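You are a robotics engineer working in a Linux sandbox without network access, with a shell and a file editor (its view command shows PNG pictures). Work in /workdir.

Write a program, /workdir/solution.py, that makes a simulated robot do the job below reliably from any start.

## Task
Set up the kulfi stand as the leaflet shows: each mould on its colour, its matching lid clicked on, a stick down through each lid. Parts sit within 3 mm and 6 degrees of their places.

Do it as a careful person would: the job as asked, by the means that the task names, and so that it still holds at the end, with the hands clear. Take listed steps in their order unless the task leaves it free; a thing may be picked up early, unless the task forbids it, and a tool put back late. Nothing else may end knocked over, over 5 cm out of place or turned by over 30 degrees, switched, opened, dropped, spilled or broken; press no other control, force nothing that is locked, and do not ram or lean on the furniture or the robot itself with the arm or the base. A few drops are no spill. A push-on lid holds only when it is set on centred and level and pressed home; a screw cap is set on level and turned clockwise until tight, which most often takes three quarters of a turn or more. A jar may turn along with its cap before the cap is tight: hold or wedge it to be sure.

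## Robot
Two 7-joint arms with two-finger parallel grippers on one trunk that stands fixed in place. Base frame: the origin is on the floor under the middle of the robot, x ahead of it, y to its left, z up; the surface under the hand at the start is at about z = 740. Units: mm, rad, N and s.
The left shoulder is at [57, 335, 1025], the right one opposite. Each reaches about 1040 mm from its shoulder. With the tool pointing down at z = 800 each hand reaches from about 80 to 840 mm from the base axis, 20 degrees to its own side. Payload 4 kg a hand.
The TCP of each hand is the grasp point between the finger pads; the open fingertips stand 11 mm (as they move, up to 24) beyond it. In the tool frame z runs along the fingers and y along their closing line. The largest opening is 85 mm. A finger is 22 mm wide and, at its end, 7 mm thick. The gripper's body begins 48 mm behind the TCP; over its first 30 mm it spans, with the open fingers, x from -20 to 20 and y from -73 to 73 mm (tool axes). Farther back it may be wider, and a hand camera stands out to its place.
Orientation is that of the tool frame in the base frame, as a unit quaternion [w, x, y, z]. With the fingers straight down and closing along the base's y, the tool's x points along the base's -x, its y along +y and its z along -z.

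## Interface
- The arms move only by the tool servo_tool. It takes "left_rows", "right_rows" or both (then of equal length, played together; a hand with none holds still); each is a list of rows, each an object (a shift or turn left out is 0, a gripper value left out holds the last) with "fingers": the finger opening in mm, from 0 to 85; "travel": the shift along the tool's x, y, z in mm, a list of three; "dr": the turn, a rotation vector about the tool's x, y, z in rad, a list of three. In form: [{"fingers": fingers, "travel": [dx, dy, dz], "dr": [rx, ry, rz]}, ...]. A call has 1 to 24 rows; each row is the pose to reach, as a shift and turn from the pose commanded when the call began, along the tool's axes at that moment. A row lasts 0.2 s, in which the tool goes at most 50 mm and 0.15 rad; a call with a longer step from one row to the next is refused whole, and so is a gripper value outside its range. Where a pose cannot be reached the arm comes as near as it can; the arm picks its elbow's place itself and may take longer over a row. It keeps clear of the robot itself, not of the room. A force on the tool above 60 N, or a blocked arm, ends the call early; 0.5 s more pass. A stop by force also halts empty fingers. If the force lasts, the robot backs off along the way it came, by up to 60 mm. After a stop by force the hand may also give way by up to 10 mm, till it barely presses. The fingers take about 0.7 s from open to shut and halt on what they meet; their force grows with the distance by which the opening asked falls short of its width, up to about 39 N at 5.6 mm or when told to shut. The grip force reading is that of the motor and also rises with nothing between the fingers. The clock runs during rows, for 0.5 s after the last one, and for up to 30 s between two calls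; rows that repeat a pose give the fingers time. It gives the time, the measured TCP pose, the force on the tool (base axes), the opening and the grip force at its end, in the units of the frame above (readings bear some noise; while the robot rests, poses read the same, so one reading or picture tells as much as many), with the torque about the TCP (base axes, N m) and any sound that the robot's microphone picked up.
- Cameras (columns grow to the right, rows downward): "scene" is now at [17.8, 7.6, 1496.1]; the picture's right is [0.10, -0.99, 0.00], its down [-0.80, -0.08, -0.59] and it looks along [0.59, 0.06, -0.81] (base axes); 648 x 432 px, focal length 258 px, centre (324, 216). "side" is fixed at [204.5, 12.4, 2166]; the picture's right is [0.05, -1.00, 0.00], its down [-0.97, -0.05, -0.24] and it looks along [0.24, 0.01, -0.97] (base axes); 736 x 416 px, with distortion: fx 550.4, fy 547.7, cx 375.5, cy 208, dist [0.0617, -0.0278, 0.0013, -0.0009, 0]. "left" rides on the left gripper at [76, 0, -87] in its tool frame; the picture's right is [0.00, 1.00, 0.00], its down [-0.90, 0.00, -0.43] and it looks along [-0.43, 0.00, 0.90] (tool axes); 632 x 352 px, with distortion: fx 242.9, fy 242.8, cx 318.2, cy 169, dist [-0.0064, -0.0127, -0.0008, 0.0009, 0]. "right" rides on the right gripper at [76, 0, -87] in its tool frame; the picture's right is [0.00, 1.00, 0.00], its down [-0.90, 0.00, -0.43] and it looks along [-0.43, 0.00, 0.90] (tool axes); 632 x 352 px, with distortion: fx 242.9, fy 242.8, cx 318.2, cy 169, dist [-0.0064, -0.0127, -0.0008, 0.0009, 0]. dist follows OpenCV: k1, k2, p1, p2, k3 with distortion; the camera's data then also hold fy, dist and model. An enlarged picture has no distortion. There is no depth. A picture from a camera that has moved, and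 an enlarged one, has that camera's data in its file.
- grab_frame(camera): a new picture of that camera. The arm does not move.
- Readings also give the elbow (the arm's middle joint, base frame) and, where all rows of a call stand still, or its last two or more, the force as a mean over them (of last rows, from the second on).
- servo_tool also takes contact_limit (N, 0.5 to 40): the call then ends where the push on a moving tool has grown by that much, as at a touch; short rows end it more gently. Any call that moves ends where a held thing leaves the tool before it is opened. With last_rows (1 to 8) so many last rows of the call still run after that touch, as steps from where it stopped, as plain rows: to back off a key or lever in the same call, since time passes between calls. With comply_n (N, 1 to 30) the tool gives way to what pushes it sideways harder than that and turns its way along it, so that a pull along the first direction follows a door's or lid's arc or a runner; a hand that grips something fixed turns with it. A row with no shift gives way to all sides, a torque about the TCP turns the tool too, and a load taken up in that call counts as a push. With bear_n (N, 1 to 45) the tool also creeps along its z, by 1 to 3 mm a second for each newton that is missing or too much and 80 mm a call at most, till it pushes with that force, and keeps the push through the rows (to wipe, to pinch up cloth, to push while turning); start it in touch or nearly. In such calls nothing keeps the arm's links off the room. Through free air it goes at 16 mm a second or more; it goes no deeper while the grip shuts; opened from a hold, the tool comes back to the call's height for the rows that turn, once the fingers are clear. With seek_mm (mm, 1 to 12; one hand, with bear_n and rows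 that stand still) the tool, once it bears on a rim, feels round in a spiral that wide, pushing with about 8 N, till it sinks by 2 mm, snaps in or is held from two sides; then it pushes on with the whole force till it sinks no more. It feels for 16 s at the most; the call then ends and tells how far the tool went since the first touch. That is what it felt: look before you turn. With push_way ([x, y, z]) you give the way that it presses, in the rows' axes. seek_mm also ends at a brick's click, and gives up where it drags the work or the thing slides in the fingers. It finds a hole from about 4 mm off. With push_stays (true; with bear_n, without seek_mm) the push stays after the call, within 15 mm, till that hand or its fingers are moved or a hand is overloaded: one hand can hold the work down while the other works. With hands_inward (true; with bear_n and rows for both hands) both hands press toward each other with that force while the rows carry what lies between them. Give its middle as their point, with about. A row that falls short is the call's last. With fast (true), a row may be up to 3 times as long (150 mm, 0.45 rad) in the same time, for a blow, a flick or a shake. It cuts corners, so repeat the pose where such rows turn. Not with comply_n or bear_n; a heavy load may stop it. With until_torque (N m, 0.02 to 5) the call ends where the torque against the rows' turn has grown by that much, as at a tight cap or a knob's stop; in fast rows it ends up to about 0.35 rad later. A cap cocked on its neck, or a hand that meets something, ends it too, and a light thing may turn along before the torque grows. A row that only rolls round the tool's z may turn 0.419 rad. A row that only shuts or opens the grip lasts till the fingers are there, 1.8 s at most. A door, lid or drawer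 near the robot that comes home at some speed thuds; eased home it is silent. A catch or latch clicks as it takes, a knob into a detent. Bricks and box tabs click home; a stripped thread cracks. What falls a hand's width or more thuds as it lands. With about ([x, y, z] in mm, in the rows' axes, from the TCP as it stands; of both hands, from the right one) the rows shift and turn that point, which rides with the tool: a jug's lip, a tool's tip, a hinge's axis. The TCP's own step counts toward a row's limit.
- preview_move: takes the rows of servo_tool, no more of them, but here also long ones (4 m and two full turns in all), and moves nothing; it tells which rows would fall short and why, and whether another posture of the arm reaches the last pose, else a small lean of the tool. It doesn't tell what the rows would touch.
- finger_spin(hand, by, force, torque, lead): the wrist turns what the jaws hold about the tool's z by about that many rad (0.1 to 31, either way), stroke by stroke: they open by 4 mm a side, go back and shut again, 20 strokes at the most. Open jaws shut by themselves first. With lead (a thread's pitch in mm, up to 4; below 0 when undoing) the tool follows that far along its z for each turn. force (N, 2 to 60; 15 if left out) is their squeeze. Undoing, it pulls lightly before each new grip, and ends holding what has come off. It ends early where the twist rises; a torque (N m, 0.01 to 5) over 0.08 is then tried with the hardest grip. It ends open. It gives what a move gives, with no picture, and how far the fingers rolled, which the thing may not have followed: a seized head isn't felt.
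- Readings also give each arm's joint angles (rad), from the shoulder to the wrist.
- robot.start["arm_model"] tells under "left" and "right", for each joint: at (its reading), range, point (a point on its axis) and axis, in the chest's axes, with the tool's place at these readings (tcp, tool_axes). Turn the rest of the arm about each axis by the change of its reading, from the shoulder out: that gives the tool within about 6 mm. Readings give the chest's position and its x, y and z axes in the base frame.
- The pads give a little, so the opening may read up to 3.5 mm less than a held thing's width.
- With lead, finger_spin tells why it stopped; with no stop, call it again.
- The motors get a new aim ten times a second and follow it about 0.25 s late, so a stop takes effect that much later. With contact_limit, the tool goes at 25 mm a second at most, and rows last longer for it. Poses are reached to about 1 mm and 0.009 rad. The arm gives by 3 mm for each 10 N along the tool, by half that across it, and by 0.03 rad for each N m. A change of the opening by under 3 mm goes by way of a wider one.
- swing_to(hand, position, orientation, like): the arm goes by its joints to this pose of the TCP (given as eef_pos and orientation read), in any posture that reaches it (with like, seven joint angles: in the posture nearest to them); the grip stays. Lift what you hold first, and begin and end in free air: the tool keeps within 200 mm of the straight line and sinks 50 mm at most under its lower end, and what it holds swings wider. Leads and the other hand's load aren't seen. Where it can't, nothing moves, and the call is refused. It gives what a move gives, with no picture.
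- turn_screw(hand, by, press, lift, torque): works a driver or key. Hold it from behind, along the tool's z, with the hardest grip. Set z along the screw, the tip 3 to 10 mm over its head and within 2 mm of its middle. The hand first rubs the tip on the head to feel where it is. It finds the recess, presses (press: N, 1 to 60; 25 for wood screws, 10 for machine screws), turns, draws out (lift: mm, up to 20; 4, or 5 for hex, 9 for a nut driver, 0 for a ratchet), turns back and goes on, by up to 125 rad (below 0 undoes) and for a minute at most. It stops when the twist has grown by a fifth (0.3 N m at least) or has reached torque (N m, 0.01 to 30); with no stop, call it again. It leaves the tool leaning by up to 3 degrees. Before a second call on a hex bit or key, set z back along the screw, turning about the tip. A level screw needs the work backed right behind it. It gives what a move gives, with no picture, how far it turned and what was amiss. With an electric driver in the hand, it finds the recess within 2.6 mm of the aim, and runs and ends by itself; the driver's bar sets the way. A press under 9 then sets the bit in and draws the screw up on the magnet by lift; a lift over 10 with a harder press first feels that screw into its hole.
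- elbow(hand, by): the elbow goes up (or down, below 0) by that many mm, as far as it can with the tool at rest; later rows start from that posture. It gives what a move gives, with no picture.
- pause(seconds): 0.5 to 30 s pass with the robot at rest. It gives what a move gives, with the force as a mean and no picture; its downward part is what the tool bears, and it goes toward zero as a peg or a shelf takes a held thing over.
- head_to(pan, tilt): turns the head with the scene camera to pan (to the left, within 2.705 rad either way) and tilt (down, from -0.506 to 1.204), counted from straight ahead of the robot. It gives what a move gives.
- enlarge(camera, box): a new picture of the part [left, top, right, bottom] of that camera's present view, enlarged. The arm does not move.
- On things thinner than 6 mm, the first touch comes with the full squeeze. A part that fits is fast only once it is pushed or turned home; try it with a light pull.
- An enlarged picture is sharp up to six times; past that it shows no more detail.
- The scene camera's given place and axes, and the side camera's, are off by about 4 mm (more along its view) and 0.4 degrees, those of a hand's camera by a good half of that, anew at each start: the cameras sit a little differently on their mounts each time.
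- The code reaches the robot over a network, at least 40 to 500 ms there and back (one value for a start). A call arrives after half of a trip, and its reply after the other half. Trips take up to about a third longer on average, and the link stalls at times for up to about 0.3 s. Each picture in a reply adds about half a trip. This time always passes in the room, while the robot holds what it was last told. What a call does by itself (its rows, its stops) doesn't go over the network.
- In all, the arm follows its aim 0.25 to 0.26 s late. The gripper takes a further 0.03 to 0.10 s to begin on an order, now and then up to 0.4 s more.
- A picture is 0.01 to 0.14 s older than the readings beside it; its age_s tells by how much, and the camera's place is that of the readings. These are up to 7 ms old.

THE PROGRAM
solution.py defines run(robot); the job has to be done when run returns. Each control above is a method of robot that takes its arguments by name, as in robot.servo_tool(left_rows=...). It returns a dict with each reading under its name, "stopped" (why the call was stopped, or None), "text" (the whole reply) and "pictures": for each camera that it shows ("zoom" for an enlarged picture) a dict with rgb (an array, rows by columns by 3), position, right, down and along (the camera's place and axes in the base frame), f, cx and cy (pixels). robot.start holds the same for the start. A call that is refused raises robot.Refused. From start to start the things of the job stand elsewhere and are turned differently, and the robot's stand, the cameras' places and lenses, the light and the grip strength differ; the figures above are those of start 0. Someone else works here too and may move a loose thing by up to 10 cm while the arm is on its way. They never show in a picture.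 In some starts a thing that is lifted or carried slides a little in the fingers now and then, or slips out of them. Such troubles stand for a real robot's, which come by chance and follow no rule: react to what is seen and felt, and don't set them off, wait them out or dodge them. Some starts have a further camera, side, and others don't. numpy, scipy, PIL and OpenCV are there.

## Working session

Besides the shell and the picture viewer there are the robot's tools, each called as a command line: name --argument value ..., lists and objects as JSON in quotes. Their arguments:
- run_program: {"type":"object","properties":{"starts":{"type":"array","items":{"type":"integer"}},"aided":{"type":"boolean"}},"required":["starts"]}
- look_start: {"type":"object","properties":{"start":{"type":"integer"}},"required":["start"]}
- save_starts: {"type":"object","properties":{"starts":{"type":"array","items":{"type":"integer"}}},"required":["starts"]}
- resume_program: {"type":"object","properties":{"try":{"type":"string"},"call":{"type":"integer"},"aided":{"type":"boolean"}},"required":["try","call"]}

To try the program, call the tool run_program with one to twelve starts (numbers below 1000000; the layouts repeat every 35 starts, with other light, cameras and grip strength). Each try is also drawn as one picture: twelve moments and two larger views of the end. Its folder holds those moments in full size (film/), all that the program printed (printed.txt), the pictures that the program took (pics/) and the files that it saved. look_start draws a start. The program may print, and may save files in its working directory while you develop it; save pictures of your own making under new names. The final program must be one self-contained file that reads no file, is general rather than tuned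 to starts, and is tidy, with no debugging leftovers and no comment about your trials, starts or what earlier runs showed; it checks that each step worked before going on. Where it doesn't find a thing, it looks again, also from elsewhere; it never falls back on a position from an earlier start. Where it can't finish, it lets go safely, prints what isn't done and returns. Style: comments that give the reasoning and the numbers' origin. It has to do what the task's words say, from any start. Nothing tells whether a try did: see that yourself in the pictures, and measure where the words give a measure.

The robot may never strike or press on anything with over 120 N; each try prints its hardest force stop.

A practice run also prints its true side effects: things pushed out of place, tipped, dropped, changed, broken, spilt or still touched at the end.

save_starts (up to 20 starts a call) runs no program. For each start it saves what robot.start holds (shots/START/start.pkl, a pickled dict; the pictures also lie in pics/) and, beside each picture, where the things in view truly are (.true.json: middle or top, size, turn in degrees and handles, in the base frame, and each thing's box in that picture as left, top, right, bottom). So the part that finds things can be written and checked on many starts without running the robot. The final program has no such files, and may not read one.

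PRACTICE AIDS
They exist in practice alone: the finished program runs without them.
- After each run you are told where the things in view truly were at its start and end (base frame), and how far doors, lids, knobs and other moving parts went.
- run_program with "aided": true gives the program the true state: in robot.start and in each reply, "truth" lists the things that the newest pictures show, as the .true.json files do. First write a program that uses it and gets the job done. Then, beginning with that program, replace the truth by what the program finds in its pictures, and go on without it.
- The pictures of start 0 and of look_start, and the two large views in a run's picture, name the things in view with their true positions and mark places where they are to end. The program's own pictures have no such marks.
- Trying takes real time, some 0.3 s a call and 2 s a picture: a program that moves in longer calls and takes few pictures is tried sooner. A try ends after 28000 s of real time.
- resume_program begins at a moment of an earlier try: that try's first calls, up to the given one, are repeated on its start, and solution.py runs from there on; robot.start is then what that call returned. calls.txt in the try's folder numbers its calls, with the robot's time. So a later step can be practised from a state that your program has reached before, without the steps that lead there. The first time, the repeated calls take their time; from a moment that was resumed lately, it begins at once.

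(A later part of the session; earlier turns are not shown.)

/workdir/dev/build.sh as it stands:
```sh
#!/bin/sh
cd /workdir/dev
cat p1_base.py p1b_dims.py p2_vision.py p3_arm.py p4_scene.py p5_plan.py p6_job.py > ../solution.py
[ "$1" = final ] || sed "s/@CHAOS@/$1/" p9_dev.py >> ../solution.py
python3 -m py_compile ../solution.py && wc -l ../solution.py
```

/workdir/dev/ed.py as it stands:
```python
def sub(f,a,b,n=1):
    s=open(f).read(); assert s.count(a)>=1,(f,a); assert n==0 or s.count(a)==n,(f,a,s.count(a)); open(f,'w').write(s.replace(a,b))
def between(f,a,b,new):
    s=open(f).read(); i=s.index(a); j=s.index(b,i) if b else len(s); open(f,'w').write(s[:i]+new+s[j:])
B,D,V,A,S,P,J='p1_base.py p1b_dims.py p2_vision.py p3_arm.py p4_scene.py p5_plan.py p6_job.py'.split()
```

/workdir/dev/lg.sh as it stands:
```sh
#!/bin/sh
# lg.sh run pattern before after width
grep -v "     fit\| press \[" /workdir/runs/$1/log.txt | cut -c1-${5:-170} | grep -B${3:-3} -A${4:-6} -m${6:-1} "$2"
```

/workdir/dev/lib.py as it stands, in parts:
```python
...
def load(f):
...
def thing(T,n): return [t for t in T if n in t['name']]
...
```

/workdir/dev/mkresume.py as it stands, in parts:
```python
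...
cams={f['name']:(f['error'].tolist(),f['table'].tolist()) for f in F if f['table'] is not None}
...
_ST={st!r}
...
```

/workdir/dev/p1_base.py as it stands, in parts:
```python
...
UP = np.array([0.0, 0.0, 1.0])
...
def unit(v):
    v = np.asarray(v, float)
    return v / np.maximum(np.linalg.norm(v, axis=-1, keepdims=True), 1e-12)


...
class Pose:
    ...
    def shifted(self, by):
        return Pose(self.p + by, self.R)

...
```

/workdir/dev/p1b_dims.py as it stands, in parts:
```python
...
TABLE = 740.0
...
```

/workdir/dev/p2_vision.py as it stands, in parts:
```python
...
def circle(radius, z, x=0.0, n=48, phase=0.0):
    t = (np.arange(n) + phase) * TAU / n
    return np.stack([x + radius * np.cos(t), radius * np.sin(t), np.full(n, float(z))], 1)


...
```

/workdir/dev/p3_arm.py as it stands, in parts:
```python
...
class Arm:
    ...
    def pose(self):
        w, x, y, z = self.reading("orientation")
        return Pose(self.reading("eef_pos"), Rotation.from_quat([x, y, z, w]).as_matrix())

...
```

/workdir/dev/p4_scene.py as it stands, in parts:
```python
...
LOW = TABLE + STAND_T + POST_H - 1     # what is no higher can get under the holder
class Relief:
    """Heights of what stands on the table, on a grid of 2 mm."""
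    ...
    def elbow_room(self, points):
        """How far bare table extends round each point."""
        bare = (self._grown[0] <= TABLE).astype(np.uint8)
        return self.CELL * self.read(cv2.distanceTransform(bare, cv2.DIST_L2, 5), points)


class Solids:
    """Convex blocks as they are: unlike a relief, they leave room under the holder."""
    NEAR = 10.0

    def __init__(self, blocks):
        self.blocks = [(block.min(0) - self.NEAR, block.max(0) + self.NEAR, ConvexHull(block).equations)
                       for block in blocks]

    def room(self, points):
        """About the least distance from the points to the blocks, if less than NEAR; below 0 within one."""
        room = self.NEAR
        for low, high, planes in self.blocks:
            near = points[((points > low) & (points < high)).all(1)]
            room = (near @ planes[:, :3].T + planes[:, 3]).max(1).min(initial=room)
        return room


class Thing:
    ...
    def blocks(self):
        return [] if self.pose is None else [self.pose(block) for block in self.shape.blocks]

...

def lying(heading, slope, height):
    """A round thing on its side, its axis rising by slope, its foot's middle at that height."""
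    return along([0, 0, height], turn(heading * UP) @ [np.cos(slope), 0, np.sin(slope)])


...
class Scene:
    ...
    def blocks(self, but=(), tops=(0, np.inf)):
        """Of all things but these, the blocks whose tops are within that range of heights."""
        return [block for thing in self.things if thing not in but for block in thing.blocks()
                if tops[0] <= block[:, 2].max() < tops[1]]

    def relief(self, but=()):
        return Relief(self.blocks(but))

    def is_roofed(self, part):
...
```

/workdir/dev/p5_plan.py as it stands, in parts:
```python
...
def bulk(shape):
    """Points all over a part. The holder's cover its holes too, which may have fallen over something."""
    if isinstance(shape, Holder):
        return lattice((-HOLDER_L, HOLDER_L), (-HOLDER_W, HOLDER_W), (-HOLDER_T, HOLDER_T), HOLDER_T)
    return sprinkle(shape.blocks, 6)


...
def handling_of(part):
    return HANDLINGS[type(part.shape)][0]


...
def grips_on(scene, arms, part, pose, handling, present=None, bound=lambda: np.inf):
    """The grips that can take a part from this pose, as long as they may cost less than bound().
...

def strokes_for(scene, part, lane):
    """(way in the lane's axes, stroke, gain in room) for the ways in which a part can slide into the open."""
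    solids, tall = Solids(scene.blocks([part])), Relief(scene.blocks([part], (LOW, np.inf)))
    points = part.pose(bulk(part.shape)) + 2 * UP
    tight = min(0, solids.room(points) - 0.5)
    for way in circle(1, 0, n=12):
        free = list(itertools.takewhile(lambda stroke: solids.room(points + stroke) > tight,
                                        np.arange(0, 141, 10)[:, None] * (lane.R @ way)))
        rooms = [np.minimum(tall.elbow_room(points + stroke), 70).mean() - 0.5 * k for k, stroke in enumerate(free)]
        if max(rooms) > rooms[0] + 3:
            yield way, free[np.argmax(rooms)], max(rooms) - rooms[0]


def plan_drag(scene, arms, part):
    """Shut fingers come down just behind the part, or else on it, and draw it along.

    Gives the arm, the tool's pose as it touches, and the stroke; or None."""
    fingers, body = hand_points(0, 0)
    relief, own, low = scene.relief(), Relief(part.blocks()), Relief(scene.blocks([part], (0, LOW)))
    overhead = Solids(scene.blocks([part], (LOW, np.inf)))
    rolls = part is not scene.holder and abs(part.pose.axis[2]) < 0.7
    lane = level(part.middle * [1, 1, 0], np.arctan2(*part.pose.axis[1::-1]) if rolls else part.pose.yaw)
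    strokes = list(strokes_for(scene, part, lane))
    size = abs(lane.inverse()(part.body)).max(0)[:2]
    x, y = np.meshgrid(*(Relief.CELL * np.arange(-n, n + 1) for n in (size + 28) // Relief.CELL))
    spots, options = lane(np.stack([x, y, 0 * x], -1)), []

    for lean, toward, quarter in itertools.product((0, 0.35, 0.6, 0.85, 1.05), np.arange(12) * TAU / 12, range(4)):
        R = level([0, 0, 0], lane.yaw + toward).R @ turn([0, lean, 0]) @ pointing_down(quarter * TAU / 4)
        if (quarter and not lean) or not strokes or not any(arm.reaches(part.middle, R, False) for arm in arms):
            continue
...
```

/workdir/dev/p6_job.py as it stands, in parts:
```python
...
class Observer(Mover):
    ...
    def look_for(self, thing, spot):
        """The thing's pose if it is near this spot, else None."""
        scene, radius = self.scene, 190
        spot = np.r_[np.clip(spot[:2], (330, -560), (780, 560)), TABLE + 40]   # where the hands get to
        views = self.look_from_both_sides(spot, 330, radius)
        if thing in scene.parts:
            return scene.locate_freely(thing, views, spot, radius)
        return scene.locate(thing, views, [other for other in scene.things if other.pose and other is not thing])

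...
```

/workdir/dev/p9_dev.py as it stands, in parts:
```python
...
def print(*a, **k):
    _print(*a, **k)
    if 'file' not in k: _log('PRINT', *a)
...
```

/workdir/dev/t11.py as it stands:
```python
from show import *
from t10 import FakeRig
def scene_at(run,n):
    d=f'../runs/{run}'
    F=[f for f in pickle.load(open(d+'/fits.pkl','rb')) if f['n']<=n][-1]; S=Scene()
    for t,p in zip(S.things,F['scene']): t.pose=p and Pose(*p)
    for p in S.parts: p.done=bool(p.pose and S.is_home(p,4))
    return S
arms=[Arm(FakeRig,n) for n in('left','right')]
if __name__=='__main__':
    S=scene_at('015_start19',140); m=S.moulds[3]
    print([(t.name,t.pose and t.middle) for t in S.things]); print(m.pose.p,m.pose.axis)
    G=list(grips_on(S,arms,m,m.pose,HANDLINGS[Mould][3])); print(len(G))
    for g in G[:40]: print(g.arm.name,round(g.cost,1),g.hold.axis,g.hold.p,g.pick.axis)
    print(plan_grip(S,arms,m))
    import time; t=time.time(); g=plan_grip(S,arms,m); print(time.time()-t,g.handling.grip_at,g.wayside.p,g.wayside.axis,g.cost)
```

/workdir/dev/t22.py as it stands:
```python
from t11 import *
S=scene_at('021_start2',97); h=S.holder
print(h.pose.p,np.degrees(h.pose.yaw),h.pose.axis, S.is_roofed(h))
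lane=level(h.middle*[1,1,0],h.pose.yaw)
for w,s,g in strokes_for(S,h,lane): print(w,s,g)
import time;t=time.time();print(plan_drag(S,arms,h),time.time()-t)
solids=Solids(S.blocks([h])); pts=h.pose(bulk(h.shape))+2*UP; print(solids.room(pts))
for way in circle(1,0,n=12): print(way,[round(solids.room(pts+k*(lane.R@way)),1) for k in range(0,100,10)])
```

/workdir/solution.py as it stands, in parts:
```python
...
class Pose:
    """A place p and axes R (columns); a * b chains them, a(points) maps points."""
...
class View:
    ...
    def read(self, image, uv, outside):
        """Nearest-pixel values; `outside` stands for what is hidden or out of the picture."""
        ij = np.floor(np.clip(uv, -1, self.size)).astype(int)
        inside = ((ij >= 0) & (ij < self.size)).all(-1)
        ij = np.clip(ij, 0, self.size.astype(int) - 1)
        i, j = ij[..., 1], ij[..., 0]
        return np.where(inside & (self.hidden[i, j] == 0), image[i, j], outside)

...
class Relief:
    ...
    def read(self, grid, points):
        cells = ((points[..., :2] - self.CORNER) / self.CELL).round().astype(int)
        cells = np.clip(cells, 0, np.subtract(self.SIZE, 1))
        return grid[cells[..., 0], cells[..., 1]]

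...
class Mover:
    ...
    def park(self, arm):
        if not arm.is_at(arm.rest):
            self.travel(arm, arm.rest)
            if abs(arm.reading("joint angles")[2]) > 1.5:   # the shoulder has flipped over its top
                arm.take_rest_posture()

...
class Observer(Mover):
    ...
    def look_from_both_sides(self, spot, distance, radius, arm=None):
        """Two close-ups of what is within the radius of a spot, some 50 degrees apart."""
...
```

```bash
cd /workdir/dev; python3 - <<'E'
from ed import *
sub(S,'''class Solids:
''','''@lru_cache(maxsize=3)
def relief_of(placed):
    """The relief of these (shape, pose). Plans ask for the same one over and over."""
    return Relief([pose(block) for shape, pose in placed for block in shape.blocks])


class Solids:
''')
sub(S,'''        return Relief(self.blocks(but))
''','''        return relief_of(tuple((thing.shape, thing.pose) for thing in self.things if thing.pose and thing not in but))
''')
between(P,'def strokes_for','def plan_drag','''def strokes_for(scene, arms, part, lane):
    """(way in the lane's axes, stroke, gain in room) for the ways in which a part can slide into the open."""
    solids, tall = Solids(scene.blocks([part])), Relief(scene.blocks([part], (LOW, np.inf)))
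    points = part.pose(bulk(part.shape)) + 2 * UP
    tight = min(0, solids.room(points) - 0.5)

    def is_free(stroke):
        leaves_table = stroke @ (nearest_handy(part.middle + stroke) - part.middle - stroke) < -1
        return solids.room(points + stroke) > tight and not leaves_table

    def room(stroke):
        """Room for the fingers counts as much as 15 mm more for the hand; a stroke costs 1 mm for each 20."""
        grips = grips_on(scene, arms, part, part.pose.shifted(stroke), handling_of(part))
        return np.minimum(tall.elbow_room(points + stroke), 70).mean() + 15 * any(grips) - np.linalg.norm(stroke) / 20

    for way in circle(1, 0, n=12):
        free = list(itertools.takewhile(is_free, np.arange(0, 141, 10)[:, None] * (lane.R @ way)))
        rooms = [room(stroke) for stroke in free]
        if max(rooms) > rooms[0] + 3:
            yield way, free[np.argmax(rooms)], max(rooms) - rooms[0]


''')
sub(P,"strokes = list(strokes_for(scene, part, lane))","strokes = list(strokes_for(scene, arms, part, lane))")
sub(S,'''def lying(heading, slope, height):''','''def nearest_handy(point):
    """The nearest point over that part of the table which is well within its edges and the hands' reach."""
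    return np.clip(point, (330, -560, -np.inf), (780, 560, np.inf))


def lying(heading, slope, height):''')
sub(J,'''        spot = np.r_[np.clip(spot[:2], (330, -560), (780, 560)), TABLE + 40]   # where the hands get to
''','''        spot = nearest_handy([*spot[:2], TABLE + 40])
''')
sub('t22.py','strokes_for(S,h,lane)','strokes_for(S,arms,h,lane)')
E
sed -i '$d' t22.py; cat >> t22.py <<'E'
r=plan_drag(S,arms,h); print(r[0].name,r[1](25*UP),r[1].axis,r[2])
E
cat lib.py | head -20; python3 t22.py
```

```text
import glob,pickle,os
_d=os.path.dirname(os.path.abspath(__file__))
exec(''.join(open(os.path.join(_d,f)).read() for f in ['p1_base.py','p1b_dims.py','p2_vision.py','p3_arm.py','p4_scene.py','p5_plan.py','p6_job.py']))
np.set_printoptions(precision=2,suppress=True,linewidth=190)
def load(f):
    T,S=pickle.load(open(f,'rb')); cams={c:Camera() for c in('scene','left','right')}
    for c in cams:
        px=np.concatenate([p['rgb'].reshape(-1,3)[::7] for p in S if p['cam']==c and 'dist' not in p and p['tag'] in('survey','stand')][-3:])
        a,b=chroma(px); cams[c].table=np.array([np.median(a),np.median(b)])
    V=[]
    for p in S:
        v=View(p,cams[p['cam']]); v.tag=p['tag']; v.cam=p['cam']; v.tool=p.get('tool'); V.append(v)
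    return T,V,cams
def draw(v,items,s=1):
    im=cv2.resize(v.rgb.astype(np.uint8),None,fx=s,fy=s,interpolation=cv2.INTER_CUBIC)
    for shape,pose in items:
        for e in shape.edges(pose.inverse()(v.eye)):
            if len(e.points)==0: continue
            for u in v.project(pose(e.points))[v.sees(pose(e.points))]:
                if abs(u).max()<5000: cv2.circle(im,(int((u[0]*s-.5)*16),int((u[1]*s-.5)*16)),12,(0,255,255) if e.kind else (255,255,0),-1,cv2.LINE_AA,4)
[453.57 110.34 744.12] 160.1767223694417 [0.   0.01 1.  ] False
[1. 0. 0.] [-47.04  16.96   0.  ] 12.844795227050781
[-1.  0.  0.] [ 94.07 -33.91   0.  ] 10.738395690917969
[-0.87 -0.5   0.  ] [19.69  3.53  0.  ] 14.921165466308594
[-0. -1.  0.] [3.39 9.41 0.  ] 15.497978210449219
[ 0.87 -0.5   0.  ] [-12.9   15.28   0.  ] 15.083763122558594
(<lib.Arm object at 0x7f9995cf6f90>, <lib.Pose object at 0x7f997c865310>, array([-47.04,  16.96,   0.  ])) 36.676257848739624
5.606831716783859
left [605.97  55.4  739.78] [ 0.  0. -1.] [-47.04  16.96   0.  ]
```

```bash
cd /workdir/dev; python3 - <<'E'
from ed import *
sub(P,'''        """Room for the fingers counts as much as 15 mm more for the hand; a stroke costs 1 mm for each 20."""
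        grips = grips_on(scene, arms, part, part.pose.shifted(stroke), handling_of(part))
''','''        """Room for a grip counts as much as 15 mm more for the hand; a stroke costs 1 mm for each 20.
        The fingers start up to 8 mm behind the part, so it may go that much less far."""
        grips = grips_on(scene, arms, part, part.pose.shifted(stroke - 8 * unit(stroke)), handling_of(part))
''')
sub(P,"np.arange(0, 141, 10)[:, None] * (lane.R @ way)))\n","np.arange(0, 141, 10)[:, None] * (lane.R @ way)))[::2]\n")
E
python3 t22.py; cat mkresume.py; grep -n "chaos\|CHAOS" /workdir/runs/021_start2/log.txt | head -3; sed -n 55,70p /workdir/runs/021_start2/calls.txt
```

```text
[453.57 110.34 744.12] 160.1767223694417 [0.   0.01 1.  ] False
[1. 0. 0.] [-56.44  20.35   0.  ] 12.342079162597656
[-1.  0.  0.] [112.89 -40.69   0.  ] 9.739540100097656
(<lib.Arm object at 0x7f6f83ffaf90>, <lib.Pose object at 0x7f6f6ab08f50>, array([-56.44,  20.35,   0.  ])) 33.12711501121521
5.606831716783859
left [605.97  55.4  739.78] [ 0.  0. -1.] [-56.44  20.35   0.  ]
# mkresume.py RUN N : appends to ../solution.py a shim that starts from the knowledge of that run at its last picture <= N
import sys,pickle,numpy as np
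run,n=sys.argv[1],int(sys.argv[2])
F=[f for f in pickle.load(open(f'/workdir/runs/{run}/fits.pkl','rb')) if f['n']<=n]
cams={f['name']:(f['error'].tolist(),f['table'].tolist()) for f in F if f['table'] is not None}
st=[t and (t[0].tolist(),t[1].tolist()) for t in F[-1]['scene']]
open('/workdir/solution.py','a').write(f'''
_CAMS={cams!r}
_ST={st!r}
_rig=Rig.__init__
def _r(self, robot):
    class R: pass
    r=R(); r.start=dict(robot.start); P={{}}
    for c in ('scene','left','right'):
        rep=robot.grab_frame(camera=c); P[c]=rep['pictures'][c]; r.start.update(rep)
    r.start['pictures']=P; _rig(self, r); self.robot=robot
Rig.__init__=_r
def _prep(self):
    for c,(e,t) in _CAMS.items(): self.rig.cameras[c].error=np.array(e); self.rig.cameras[c].table=np.array(t)
    S=self.scene
    for t,p in zip(S.things,_ST): t.pose=p and Pose(*p)
    for p in S.parts:
        p.done=bool(p.pose and S.is_home(p,5)); p.clicked=p.done and p in S.lids
        if p in S.sticks and (not p.pose or np.linalg.norm(p.pose.p-S.boards[0].pose([SOCKET_X,p.socket,0]))>15): p.socket=None
        if p.pose and not p.done and p.middle[2]>830: p.lose()
        if not p.pose and p.astray is None: p.astray=S.stand.middle
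    self.survey()
Job.prepare=_prep
''')
27:[61 t117] CHAOS drop holder [448.7  27.  844.1]
29:[63 t120] PRINT The left arm was stopped: chaos: the held thing left the tool.
55 108.9 s servo_tool
56 110.1 s servo_tool
57 111.7 s servo_tool
58 112.9 s servo_tool
59 113.2 s enlarge
60 114.5 s enlarge
61 116.7 s servo_tool
62 117.7 s servo_tool
63 119.9 s servo_tool
64 121.8 s pause
65 125.7 s servo_tool
66 126.8 s servo_tool
67 127.1 s grab_frame
68 127.6 s enlarge
69 128.0 s enlarge
70 128.5 s enlarge
```

```bash
cd /workdir/dev; ./build.sh && python3 mkresume.py 021_start2 60
```

```text
2456 ../solution.py
```

resume_program --try "021_start2" --call 66 --aided true

```text
start 2: the program crashed; ended at 152 s after 16 calls; force stops 0; side effects: none; picture: runs/022_start2/film.png
truly, at the start (base frame, mm): kulfi stand middle [452.0, 26.0, 775.0], turned -20.0 degrees; white mould holder middle [600.0, 315.0, 754.0], turned 14.0 degrees; orange kulfi mould middle [395.0, -368.0, 782.0], turned 63.0 degrees; bamboo stick middle [514.0, 193.0, 817.0], turned -76.0 degrees; green kulfi mould middle [396.0, -285.0, 782.0], turned -37.0 degrees; bamboo stick middle [587.0, 212.0, 817.0], turned -76.0 degrees; pink kulfi mould middle [661.0, -385.0, 782.0], turned 88.0 degrees; bamboo stick middle [661.0, 231.0, 817.0], turned -76.0 degrees; blue kulfi mould middle [673.0, -97.0, 783.0], turned 27.0 degrees; bamboo stick middle [734.0, 250.0, 817.0], turned -75.0 degrees; orange mould lid middle [402.0, -137.0, 750.0], turned -77.0 degrees; green mould lid middle [543.0, -167.0, 756.0], turned 60.0 degrees; pink mould lid middle [819.0, -300.0, 750.0], turned -99.0 degrees; blue mould lid middle [498.0, -434.0, 750.0], turned -2.0 degrees;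 kulfi parts board middle [593.0, -273.0, 749.0], turned -82.0 degrees; kulfi parts board middle [611.0, 272.0, 759.0], turned -75.0 degrees
truly, at the end (base frame, mm): kulfi stand middle [452.0, 26.0, 775.0], turned -20.0 degrees; white mould holder middle [454.0, 111.0, 744.0], turned -20.0 degrees; orange kulfi mould middle [395.0, -368.0, 782.0], turned 63.0 degrees; bamboo stick middle [514.0, 193.0, 817.0], turned -76.0 degrees; green kulfi mould middle [396.0, -285.0, 782.0], turned -37.0 degrees; bamboo stick middle [587.0, 212.0, 817.0], turned -76.0 degrees; pink kulfi mould middle [661.0, -385.0, 782.0], turned 88.0 degrees; bamboo stick middle [661.0, 231.0, 817.0], turned -76.0 degrees; blue kulfi mould middle [673.0, -97.0, 783.0], turned 27.0 degrees; bamboo stick middle [735.0, 250.0, 817.0], turned -75.0 degrees; orange mould lid middle [402.0, -137.0, 750.0], turned -77.0 degrees; green mould lid middle [543.0, -167.0, 756.0], turned 60.0 degrees; pink mould lid middle [819.0, -300.0, 750.0], turned -99.0 degrees; blue mould lid middle [498.0, -434.0, 750.0], turned -2.0 degrees
calls 13 pics 6 real 30 cpu 3
Traceback (most recent call last):
  File "solution.py", line 2453, in run
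    try: _run(robot)
         ~~~~^^^^^^^
  File "solution.py", line 2353, in run
    job.work()
    ~~~~~~~~^^
  File "solution.py", line 2311, in work
    self.attend_to(part)
    ~~~~~~~~~~~~~~^^^^^^
  File "solution.py", line 2269, in attend_to
    self.fetch(part, sure)
    ~~~~~~~~~~^^^^^^^^^^^^
  File "solution.py", line 2370, in g
    r = f(self, *a, **k); after(self, r, *a, **k); return r
  File "solution.py", line 2125, in fetch
    grip = self.study(part, sure)
  File "solution.py", line 2079, in study
    self.look_closely(seen_by, part, sure)
    ~~~~~~~~~~~~~~~~~^^^^^^^^^^^^^^^^^^^^^
  File "solution.py", line 2370, in g
    r = f(self, *a, **k); after(self, r, *a, **k); return r
  File "solution.py", line 1922, in look_closely
    found = scene.measure_closely(part, [self.close_up(arm, part.body)])
  File "solution.py", line 1224, in measure_closely
    found = self.measure(part, part.pose, views, self.FROM_NEAR, (30, 30, 5, 0.2, 0.2, 0.5))
  File "solution.py", line 2370, in g
    r = f(self, *a, **k); after(self, r, *a, **k); return r
  File "solution.py", line 1203, in measure
    result = fit(thing.shape, guess, views, reaches, slack, frame, calibrate)
  File "solution.py", line 641, in fit
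    matches = [(view, match_edges(shape, pose, view, reach, reach <= 1.6)) for view in views]
                      ~~~~~~~~~~~^^^^^^^^^^^^^^^^^^^^^^^^^^^^^^^^^^^^^^^^
  File "solution.py", line 571, in match_edges
    like = ndimage.map_coordinates(view.shade(material), at, order=1, mode="nearest")
                                   ~~~~~~~~~~^^^^^^^^^^
  File "solution.py", line 225, in shade
    a, b = a - self.camera.table[0], b - self.camera.table[1]
               ~~~~~~~~~~~~~~~~~^^^
TypeError: 'NoneType' object is not subscriptable
```

```bash
cd /workdir/dev; python3 - <<'E'
from ed import *
sub('mkresume.py','''st=[t and''','''import re
for c in ('left','right'):
    if c not in cams:
        e=[float(x) for x in re.findall(r'CALIB %s \\[.*?\\] \\S+ \\[(.*?)\\]'%c,open(f'/workdir/runs/{run}/log.txt').read())[-1].split()]
        cams[c]=((np.array(e)/[1,1,1,57.3,57.3,57.3]).tolist(),None)
st=[t and''')
sub('mkresume.py','''self.rig.cameras[c].table=np.array(t)
''','''self.rig.cameras[c].table=t and np.array(t)
    for a in self.arms:
        if self.rig.cameras[a.name].table is None: self.look_from_both_sides(Pose(*_ST[0]).p,330,190,a); self.park(a)
''')
E
./build.sh && python3 mkresume.py 021_start2 60; tail -22 ../solution.py | cut -c1-250 | head -3
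```

```text
2456 ../solution.py
_ST=[([451.83106580683693, 25.651540565293857, 750.6996441707229], [[0.9370008982940962, 0.34932694799579506, 0.0], [-0.34932694799579506, 0.9370008982940962, 0.0], [0.0, 0.0, 1.0]]), ([777.1330102016402, 7.9832607049219435, 740.0011300995169], [[0.9
_rig=Rig.__init__
def _r(self, robot):
```

resume_program --try "021_start2" --call 66 --aided true

```text
start 2: the program ran to its end; ended at 899 s after 474 calls; force stops 0; side effects: none; picture: runs/023_start2/film.png
truly, at the start (base frame, mm): kulfi stand middle [452.0, 26.0, 775.0], turned -20.0 degrees; white mould holder middle [600.0, 315.0, 754.0], turned 14.0 degrees; orange kulfi mould middle [395.0, -368.0, 782.0], turned 63.0 degrees; bamboo stick middle [514.0, 193.0, 817.0], turned -76.0 degrees; green kulfi mould middle [396.0, -285.0, 782.0], turned -37.0 degrees; bamboo stick middle [587.0, 212.0, 817.0], turned -76.0 degrees; pink kulfi mould middle [661.0, -385.0, 782.0], turned 88.0 degrees; bamboo stick middle [661.0, 231.0, 817.0], turned -76.0 degrees; blue kulfi mould middle [673.0, -97.0, 783.0], turned 27.0 degrees; bamboo stick middle [734.0, 250.0, 817.0], turned -75.0 degrees; orange mould lid middle [402.0, -137.0, 750.0], turned -77.0 degrees; green mould lid middle [543.0, -167.0, 756.0], turned 60.0 degrees; pink mould lid middle [819.0, -300.0, 750.0], turned -99.0 degrees; blue mould lid middle [498.0, -434.0, 750.0], turned -2.0 degrees; kulfi parts board middle [593.0, -273.0, 749.0], turned -82.0 degrees; kulfi parts board middle [611.0, 272.0, 759.0], turned -75.0 degrees
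truly, at the end (base frame, mm): kulfi stand middle [452.0, 26.0, 775.0], turned -20.0 degrees; white mould holder middle [451.0, 26.0, 801.0], turned -21.0 degrees; orange kulfi mould middle [364.0, 59.0, 793.0], turned 58.0 degrees; bamboo stick middle [363.0, 60.0, 823.0], turned -77.0 degrees; green kulfi mould middle [423.0, 37.0, 793.0], turned -29.0 degrees; bamboo stick middle [423.0, 37.0, 823.0], turned -78.0 degrees; pink kulfi mould middle [481.0, 15.0, 793.0], turned 88.0 degrees; bamboo stick middle [481.0, 15.0, 823.0], turned -78.0 degrees; blue kulfi mould middle [539.0, -7.0, 793.0], turned 26.0 degrees; bamboo stick middle [539.0, -7.0, 823.0], turned -78.0 degrees; orange mould lid middle [364.0, 59.0, 838.0], turned -71.0 degrees; green mould lid middle [423.0, 37.0, 838.0], turned 91.0 degrees; pink mould lid middle [481.0, 15.0, 838.0], turned -100.0 degrees; blue mould lid middle [539.0, -7.0, 838.0], turned -2.0 degrees
The holder is not where it was.
The kulfi stand is set up.
calls 471 pics 102 real 894 cpu 83
```

```bash
cd /workdir/dev; ./lg.sh 023_start2 "SURVEY" 0 45 190
```

```text
[16 t154] SURVEY 13 missing ['leaflet'] [('stand', 452, 26, 751, 0), ('board wit', 615, 265, 750, 0), ('board wit', 596, -280, 750, 0), ('orange mo', 397, -375, 782, 1), ('green mou', 398, -
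[20 t166] PRINT The holder is not where it was.
[27 t174] SURVEY 24 missing ['leaflet'] [('stand', 452, 26, 751, 0), ('board wit', 615, 265, 750, 0), ('board wit', 596, -280, 750, 0), ('holder', 457, 105, 744, 0), ('orange mo', 397, -374,
[32 t193] FOUND holder [453.5 110.4 744.1] tilt 0  ERR [-0.5 -0.6  0.1] tilt 0
[35 t202]   seen holder [453.3 110.8 742.8] tilt 0  ERR [-0.7 -0.2 -1.2] tilt 0
[40 t240]   settle err [ 0.3 -0.6 -0.9] [ 0.2  0.1 -0. ]
[42 t246]   sink to 759.8 at 763.9 touched True F [-0.2 -0.2  1.2]
[43 t249]   stroked [-56.5  20.3   0. ] [549.4  76.4 763.8] F [ 1.5 -0.6  2.5] None
[44 t252] DRAGGED holder left tip [605.7  56.  739.8] axis [   0.    0. -100.] stroke [-56.5  20.3   0. ]
[50 t264] FOUND holder [400.2 129.7 744.2] tilt 0  ERR [-0.8 -0.3  0.2] tilt 0
[57 t280]   seen holder [401.2 130.1 742.7] tilt 0  ERR [ 0.2  0.1 -1.3] tilt 0
[62 t287]   last look [-0.7 -0.3  0. ]
[62 t287]   settle err [ 0.3 -0.  -0.7] [ 0.  -0.2 -0. ]
[63 t289]   sink to 761.7 at 762.8 touched False F [0.9 0.9 0.3]
[64 t291]   grip 0 -> 56.2 F [0.  0.2 0. ]
[65 t292] FETCHED holder right lean -0 cost 6.0 [94.1  0.  20.3] 
[70 t298]   in hand [94.  -0.5 20.3] lean -0.1 -0.0  ERR [-0.2  0.1 -0.9] tilt 1
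[76 t306]   settle err [-0.6 -0.2  1. ] [-0.1 -0.2 -0.1]
[77 t308]   sink to 818.1 at 820.0 touched True F [-0.4  0.2  0.6]
[78 t310]   grip 66.0 -> 65.8 F [ 0.2 -0.3 -0.3]
[83 t316] JUDGED 1 holder True [ 0.3 -0.2 -1. ] tilt 0.2  ERR [ 0.1 -0.6 -1. ] tilt 0
[86 t320]   seen green mould [ 396.2 -285.4  782. ] tilt 0  ERR [ 0.2 -0.4  0. ] tilt 0
[89 t323]   last look [-0.3 -0.1 -0. ]
[91 t326]   settle err [-0.4 -0.2  0.7] [-0.1  0.1  0.1]
[92 t328]   sink to 827.7 at 826.9 touched False F [-0.2  0.2 -0.4]
[93 t330]   grip 0 -> 43.0 F [0.3 0.1 0.6]
[94 t332] FETCHED green mould right lean -0 cost 0.0 [1.  0.  7.8] 
[99 t339]   in hand [1.  0.2 8.4] lean 0.2 -0.6  ERR [-0.1 -0.7 -1. ] tilt 0
[104 t345]   settle err [0.2 0.4 0.2] [-0.2 -0.3 -0.2]
[105 t349]   sink to 835.7 at 838.5 touched True F [0.7 0.7 0.8]
[106 t351]   grip 52.8 -> 52.6 F [ 0.   0.5 -0.2]
[110 t355] JUDGED 1 green mould True [1.7 0.6 0.1] tilt 0.3  ERR [1.5 0.1 0.3] tilt 0
[114 t361]   seen pink mould [ 660.8 -385.2  782.2] tilt 0  ERR [-0.2 -0.2  0.2] tilt 0
[118 t366]   last look [-0.1 -0.1 -0. ]
[118 t366]   settle err [ 0.2 -0.5 -0.4] [0.3 0.  0.1]
[119 t368]   sink to 827.9 at 828.4 touched False F [ 0.2  0.1 -0.2]
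[120 t370]   grip 0 -> 43.0 F [-0.7 -0.6  2.4]
[121 t372] FETCHED pink mould right lean -0 cost 0.0 [0.9 0.  9.1] 
[126 t379]   in hand [ 0.6  0.  10.1] lean 0.1 0.4  ERR [ 0.3 -0.7 -0.9] tilt 0
[131 t385]   settle err [-0.4 -0.3  0.4] [ 0.1 -0.1 -0.1]
[132 t390]   sink to 837.4 at 840.3 touched True F [ 0.1  0.2 -0.2]
[133 t392]   grip 52.8 -> 52.7 F [-0.2  0.3 -1. ]
[136 t395] JUDGED 1 pink mould True [ 1.4 -0.4  0.2] tilt 0.3  ERR [ 1.3 -0.6  0.4] tilt 0
[140 t400]   seen orange mould [ 394.9 -368.3  782.2] tilt 0  ERR [-0.1 -0.3  0.2] tilt 0
[144 t404]   last look [ 0.4 -0.1 -0. ]
[145 t406]   settle err [-0.2 -0.3  0.2] [0.1 0.1 0.1]
```

```bash
cd /workdir/dev; grep -h -m1 "SURVEY" ../runs/02[01]_start*/log.txt ../runs/019_start*/log.txt | cut -c1-90; echo; for d in ../runs/019_* ../runs/020_* ../runs/021_*; do echo $d $(grep -h "PRINT" $d/log.txt | grep -v "chaos\|set up" | cut -c1-80 | head -5 | tr '\n' ' '); done
```

```text
[7 t14] SURVEY 4 missing [] [('stand', 569, 2, 751, 0), ('leaflet', 773, 18, 740, 0), ('bo
[7 t9] SURVEY 4 missing [] [('stand', 594, 85, 751, 0), ('leaflet', 793, 57, 740, 0), ('bo
[7 t8] SURVEY 4 missing [] [('stand', 486, -9, 751, 0), ('leaflet', 828, 13, 740, 0), ('bo
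[7 t8] SURVEY 4 missing [] [('stand', 565, 48, 751, 0), ('leaflet', 844, -8, 740, 0), ('bo
[7 t10] SURVEY 4 missing [] [('stand', 620, 4, 751, 0), ('leaflet', 818, 10, 740, 0), ('bo
[7 t8] SURVEY 4 missing ['pink mould'] [('stand', 558, 25, 751, 0), ('leaflet', 759, -51, 
[7 t8] SURVEY 4 missing [] [('stand', 574, 50, 751, 0), ('leaflet', 769, 57, 740, 0), ('bo
[7 t13] SURVEY 4 missing [] [('stand', 538, 97, 751, 0), ('leaflet', 863, 50, 740, 0), ('b
[9 t12] SURVEY 6 missing [] [('stand', 460, 8, 751, 0), ('leaflet', 799, 58, 740, 0), ('bo
[8 t10] SURVEY 5 missing [] [('stand', 594, 85, 751, 0), ('leaflet', 792, 57, 740, 0), ('b
[7 t8] SURVEY 4 missing [] [('stand', 620, 103, 751, 0), ('leaflet', 816, 105, 740, 0), ('
[8 t10] SURVEY 5 missing [] [('stand', 486, -9, 751, 0), ('leaflet', 828, 13, 740, 0), ('b
[7 t9] SURVEY 4 missing [] [('stand', 567, 147, 751, 0), ('leaflet', 758, 160, 740, 0), ('
[8 t9] SURVEY 5 missing [] [('stand', 568, -2, 751, 0), ('leaflet', 760, -1, 740, 0), ('bo
[8 t10] SURVEY 5 missing [] [('stand', 455, 19, 751, 0), ('leaflet', 781, 1, 740, 0), ('bo
[8 t9] SURVEY 5 missing [] [('stand', 572, 54, 751, 0), ('leaflet', 773, 73, 740, 0), ('bo
[7 t18] SURVEY 4 missing [] [('stand', 579, 154, 751, 0), ('leaflet', 772, 153, 740, 0), (
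[7 t9] SURVEY 4 missing [] [('stand', 485, -23, 751, 0), ('leaflet', 820, -50, 740, 0), ('
[7 t9] SURVEY 4 missing [] [('stand', 594, 85, 751, 0), ('leaflet', 792, 57, 740, 0), ('bo
[7 t8] SURVEY 4 missing [] [('stand', 486, -9, 751, 0), ('leaflet', 828, 13, 740, 0), ('bo
[7 t8] SURVEY 4 missing [] [('stand', 565, 48, 751, 0), ('leaflet', 853, -12, 740, 0), ('b
[7 t10] SURVEY 4 missing [] [('stand', 619, 4, 751, 0), ('leaflet', 817, 10, 740, 0), ('bo
[7 t8] SURVEY 4 missing [] [('stand', 572, 54, 751, 0), ('leaflet', 773, 73, 740, 0), ('bo
[7 t8] SURVEY 4 missing [] [('stand', 584, -31, 751, 0), ('leaflet', 790, -40, 740, 0), ('

../runs/019_start10 [298 t406] PRINT The orange lid is not where it was.
../runs/019_start11 [66 t127] PRINT The orange mould has been moved.
../runs/019_start12 [622 t1298] PRINT Something new has come near the blue lid. [733 t1487] PRINT Not done: orange lid, stick for the orange mould, stick for th
../runs/019_start14 [126 t245] PRINT The holder is not to be seen. [194 t377] PRINT The holder is not to be seen. [201 t389] PRINT Not done: holder, orange mould, green mould, pink mould, blue m
../runs/019_start15 [25 t48] PRINT The right camera does not see the stand where it was. [49 t84] PRINT The right camera does not see the stand where it was. [73 t121] PRINT The right camera does not see the stand where it was. [99 t163] PRINT The right camera does not see the stand where it was. [102 t171] PRINT Not done: holder, orange mould, green mould, pink mould, blue m
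../runs/019_start17 [953 t2060] PRINT Not done: orange lid, stick for the orange mould, stick for th
../runs/019_start4
../runs/019_start7 [369 t541] PRINT The blue lid has been moved.
../runs/020_start1
../runs/020_start12 [358 t621] PRINT The fingers met something on their way to the green lid. [395 t715] PRINT The fingers met something on their way to the green lid. [444 t827] PRINT The left arm does not get to [354. 153. 991.]. [448 t832] PRINT The left arm does not get to [ 330. 560. 1060.]. [452 t837] PRINT The left arm does not get to [ 330. 560. 1060.].
../runs/020_start14 [261 t443] PRINT Something new has come near the orange lid. [395 t634] PRINT The orange lid does not sit in the fingers as it did. [542 t946] PRINT The right arm does not get to [352. -95. 992.]. [546 t951] PRINT The right arm does not get to [ 330. -560. 1060.]. [550 t955] PRINT The right arm does not get to [ 330. -560. 1060.].
../runs/020_start15 [25 t48] PRINT The right camera does not see the stand where it was. [553 t814] PRINT The left arm was stopped: stopped in row 1 (left hand): the hel
../runs/020_start17 [404 t769] PRINT The blue lid is not where it was.
../runs/020_start18
../runs/020_start3
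../runs/020_start5 [229 t371] PRINT The right arm was stopped: stopped in row 8 (right hand): the h [289 t495] PRINT The fingers closed badly on the pink lid.
../runs/021_start0
../runs/021_start12 [297 t500] PRINT The right arm was stopped: stopped in row 4 (right hand): the h
../runs/021_start13
../runs/021_start14
../runs/021_start16 [53 t94] PRINT The left arm was stopped: stopped in row 5 (left hand): the held [327 t465] PRINT The right arm was stopped: stopped in row 9 (right hand): the h
../runs/021_start19
../runs/021_start2 [80 t157] PRINT There is no way to get at the holder. [97 t192] PRINT There is no way to get at the holder. [114 t229] PRINT There is no way to get at the holder. [131 t264] PRINT There is no way to get at the holder. [145 t298] PRINT There is no way to get at the holder.
../runs/021_start4 [121 t202] PRINT The right arm does not get to [ 617. -166. 913.]. [354 t535] PRINT The green lid has been moved.
```

```bash
cd /workdir/dev; cat > t23.py <<'E'
import pickle,glob,numpy as np,re
for d in sorted(glob.glob('../runs/01[5-9]_*')+glob.glob('../runs/02[01]_*')):
    try: F=pickle.load(open(d+'/fits.pkl','rb'))
    except Exception: continue
    log=open(d+'/log.txt').read().splitlines()
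    first={}; 
    fetched={}
    for l in log:
        m=re.match(r'\[(\d+) t(\d+)\]\s+FETCHED (.*?) (left|right)',l)
        if m: fetched.setdefault(m.group(3),int(m.group(1)))
    last={}
    for f in F:
        t=f.get('truth'); T=(t.get('things') if isinstance(t,dict) else t) or []
        for x in T:
            n=x['name']
            if 'stick' in n or 'board' in n: continue
            key='holder' if 'holder' in n else n.replace(' kulfi','').replace('mould lid','lid')
            c=np.array(x['centre'])
            if key in last and np.linalg.norm(c-last[key][0])>8 and f['n']<fetched.get(key,1e9)-3:
                print(d[8:],key,'n',last[key][1],'->',f['n'],'by',(c-last[key][0]).round(),'tilt',x['tilt'],'tool',f['name'],f['tool'] and (f['tool'][0]-last[key][0]).round(),'fetched at',fetched.get(key))
            last[key]=(c,f['n'])
E
python3 t23.py
```

```text
016_start1 green mould n 109 -> 114 by [-59.  50. -24.] tilt 82 tool right [-0.  0. 70.] fetched at 145
016_start3 blue mould n 59 -> 62 by [-35. -72. -24.] tilt 82 tool right [-0. -1. 72.] fetched at 86
017_start0 pink mould n 38 -> 49 by [  1. -40. -15.] tilt 67 tool scene None fetched at 174
017_start0 pink lid n 192 -> 195 by [-69.   8.   0.] tilt 0 tool right [ 0. -1. 28.] fetched at 220
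017_start5 blue mould n 214 -> 217 by [103. -29. -24.] tilt 82 tool right [-1.  0. 73.] fetched at 239
019_start10 orange lid n 294 -> 297 by [54. 12.  0.] tilt 0 tool left [-2.  2. 67.] fetched at 324
019_start11 orange mould n 62 -> 66 by [-96. -28. -24.] tilt 82 tool right [-0. -0. 70.] fetched at 94
019_start7 blue lid n 366 -> 369 by [-63. -68.   0.] tilt 0 tool right [ 1.  1. 29.] fetched at 395
020_start15 kulfi stand n 10 -> 13 by [-83. -13.   0.] tilt 0 tool right [16.  5. 39.] fetched at None
020_start17 blue lid n 397 -> 403 by [-45. -28.  -7.] tilt 0 tool right [ -4. -13.  64.] fetched at 434
021_start4 green lid n 351 -> 354 by [-83. -10.   0.] tilt 0 tool right [ 2.  1. 30.] fetched at 382
```

```bash
cd /workdir/dev; grep -h "SURVEY" ../runs/02[01]_start*/log.txt | sed 's/.*missing \(\[[^]]*\]\).*/\1/' | sort | uniq -c | sort -rn; grep -n "SURVEY" ../runs/021_start1[246]/log.txt | cut -c1-120; grep -n "FETCHED" ../runs/021_start0/log.txt | cut -c1-80
```

```text
    102 []
      2 ['stick for the blue mould']
      2 ['holder']
      2 ['green lid']
      2 ['blue lid']
      1 ['stand']
      1 ['pink mould']
      1 ['blue mould']
../runs/021_start12/log.txt:1:[8 t10] SURVEY 5 missing [] [('stand', 594, 85, 751, 0), ('leaflet', 792, 57, 740, 0), ('b
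../runs/021_start12/log.txt:8:[42 t87] SURVEY 5 missing [] [('stand', 587, 84, 751, 0), ('leaflet', 783, 57, 740, 0), ('
../runs/021_start12/log.txt:80:[153 t261] SURVEY 150 missing [] [('stand', 587, 84, 751, 0), ('leaflet', 783, 57, 740, 0
../runs/021_start12/log.txt:145:[231 t387] SURVEY 228 missing [] [('stand', 587, 84, 751, 0), ('leaflet', 783, 57, 740, 
../runs/021_start12/log.txt:203:[303 t506] SURVEY 300 missing [] [('stand', 587, 84, 751, 0), ('leaflet', 783, 57, 740, 
../runs/021_start12/log.txt:268:[367 t606] SURVEY 364 missing [] [('stand', 587, 84, 751, 0), ('leaflet', 783, 57, 740, 
../runs/021_start14/log.txt:1:[8 t10] SURVEY 5 missing [] [('stand', 486, -9, 751, 0), ('leaflet', 828, 13, 740, 0), ('b
../runs/021_start14/log.txt:8:[39 t80] SURVEY 5 missing [] [('stand', 490, -9, 751, 0), ('leaflet', 835, 15, 740, 0), ('
../runs/021_start14/log.txt:29:[68 t123] SURVEY 65 missing [] [('stand', 490, -9, 751, 0), ('leaflet', 835, 14, 740, 0),
../runs/021_start14/log.txt:129:[188 t326] SURVEY 185 missing [] [('stand', 490, -9, 751, 0), ('leaflet', 835, 14, 740, 
../runs/021_start14/log.txt:260:[380 t640] SURVEY 377 missing [] [('stand', 490, -9, 751, 0), ('leaflet', 835, 14, 740, 
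../runs/021_start14/log.txt:311:[461 t758] SURVEY 458 missing ['blue lid'] [('stand', 490, -9, 751, 0), ('leaflet', 835,
../runs/021_start14/log.txt:363:[525 t866] SURVEY 522 missing [] [('stand', 490, -9, 751, 0), ('leaflet', 835, 14, 740, 
../runs/021_start14/log.txt:442:[649 t1047] SURVEY 646 missing [] [('stand', 490, -9, 751, 0), ('leaflet', 835, 14, 740,
../runs/021_start14/log.txt:485:[706 t1138] SURVEY 703 missing [] [('stand', 490, -9, 751, 0), ('leaflet', 835, 14, 740,
../runs/021_start16/log.txt:1:[7 t9] SURVEY 4 missing [] [('stand', 567, 147, 751, 0), ('leaflet', 758, 160, 740, 0), ('
../runs/021_start16/log.txt:8:[38 t73] SURVEY 4 missing [] [('stand', 575, 150, 751, 0), ('leaflet', 769, 162, 740, 0), 
../runs/021_start16/log.txt:19:[60 t99] SURVEY 57 missing [] [('stand', 575, 150, 751, 0), ('leaflet', 769, 162, 740, 0)
../runs/021_start16/log.txt:121:[201 t286] SURVEY 198 missing ['blue mould'] [('stand', 575, 150, 751, 0), ('leaflet', 7
../runs/021_start16/log.txt:222:[334 t471] SURVEY 331 missing [] [('stand', 575, 150, 751, 0), ('leaflet', 769, 162, 740
../runs/021_start16/log.txt:355:[535 t746] SURVEY 532 missing ['stick for the blue mould'] [('stand', 575, 150, 751, 0),
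16:[45 t101] FETCHED holder left lean -0 cost 0.4 [ 0.6  0.  19.4] 
40:[71 t147] FETCHED green mould right lean -0 cost 0.0 [0.8 0.  8.5] 
60:[96 t192] FETCHED pink mould left lean -0 cost 0.0 [-0.5  0.   8.2] 
82:[120 t233] FETCHED blue mould right lean -0 cost 0.0 [-0.2  0.   8.2] 
98:[148 t281] FETCHED orange mould left lean -5 cost 0.7 [-0.1  0.   7.8] 
116:[173 t327] FETCHED pink lid right lean -0 cost 0.1 [-0.3  0.  17.2] 
144:[205 t378] FETCHED blue lid right lean -0 cost 0.1 [ 0.1  0.  17.3] 
174:[235 t426] FETCHED orange lid right lean -12 cost 1.9 [-5.4  0.  18.1] 
206:[262 t489] FETCHED orange lid right lean -0 cost 1.7 [-0.3  0.  21.8] 
238:[297 t554] FETCHED green lid left lean 12 cost 1.4 [-0.5  0.  20.2] 
263:[327 t597] FETCHED stick for the green mould left lean -0 cost 0.0 [ 0.3  0.
279:[351 t637] FETCHED stick for the orange mould left lean -0 cost 0.0 [-0.1  0
295:[377 t679] FETCHED stick for the pink mould left lean -0 cost 0.0 [-0.9  0. 
311:[399 t717] FETCHED stick for the blue mould left lean -8 cost 0.6 [ 0.1  0. 
```

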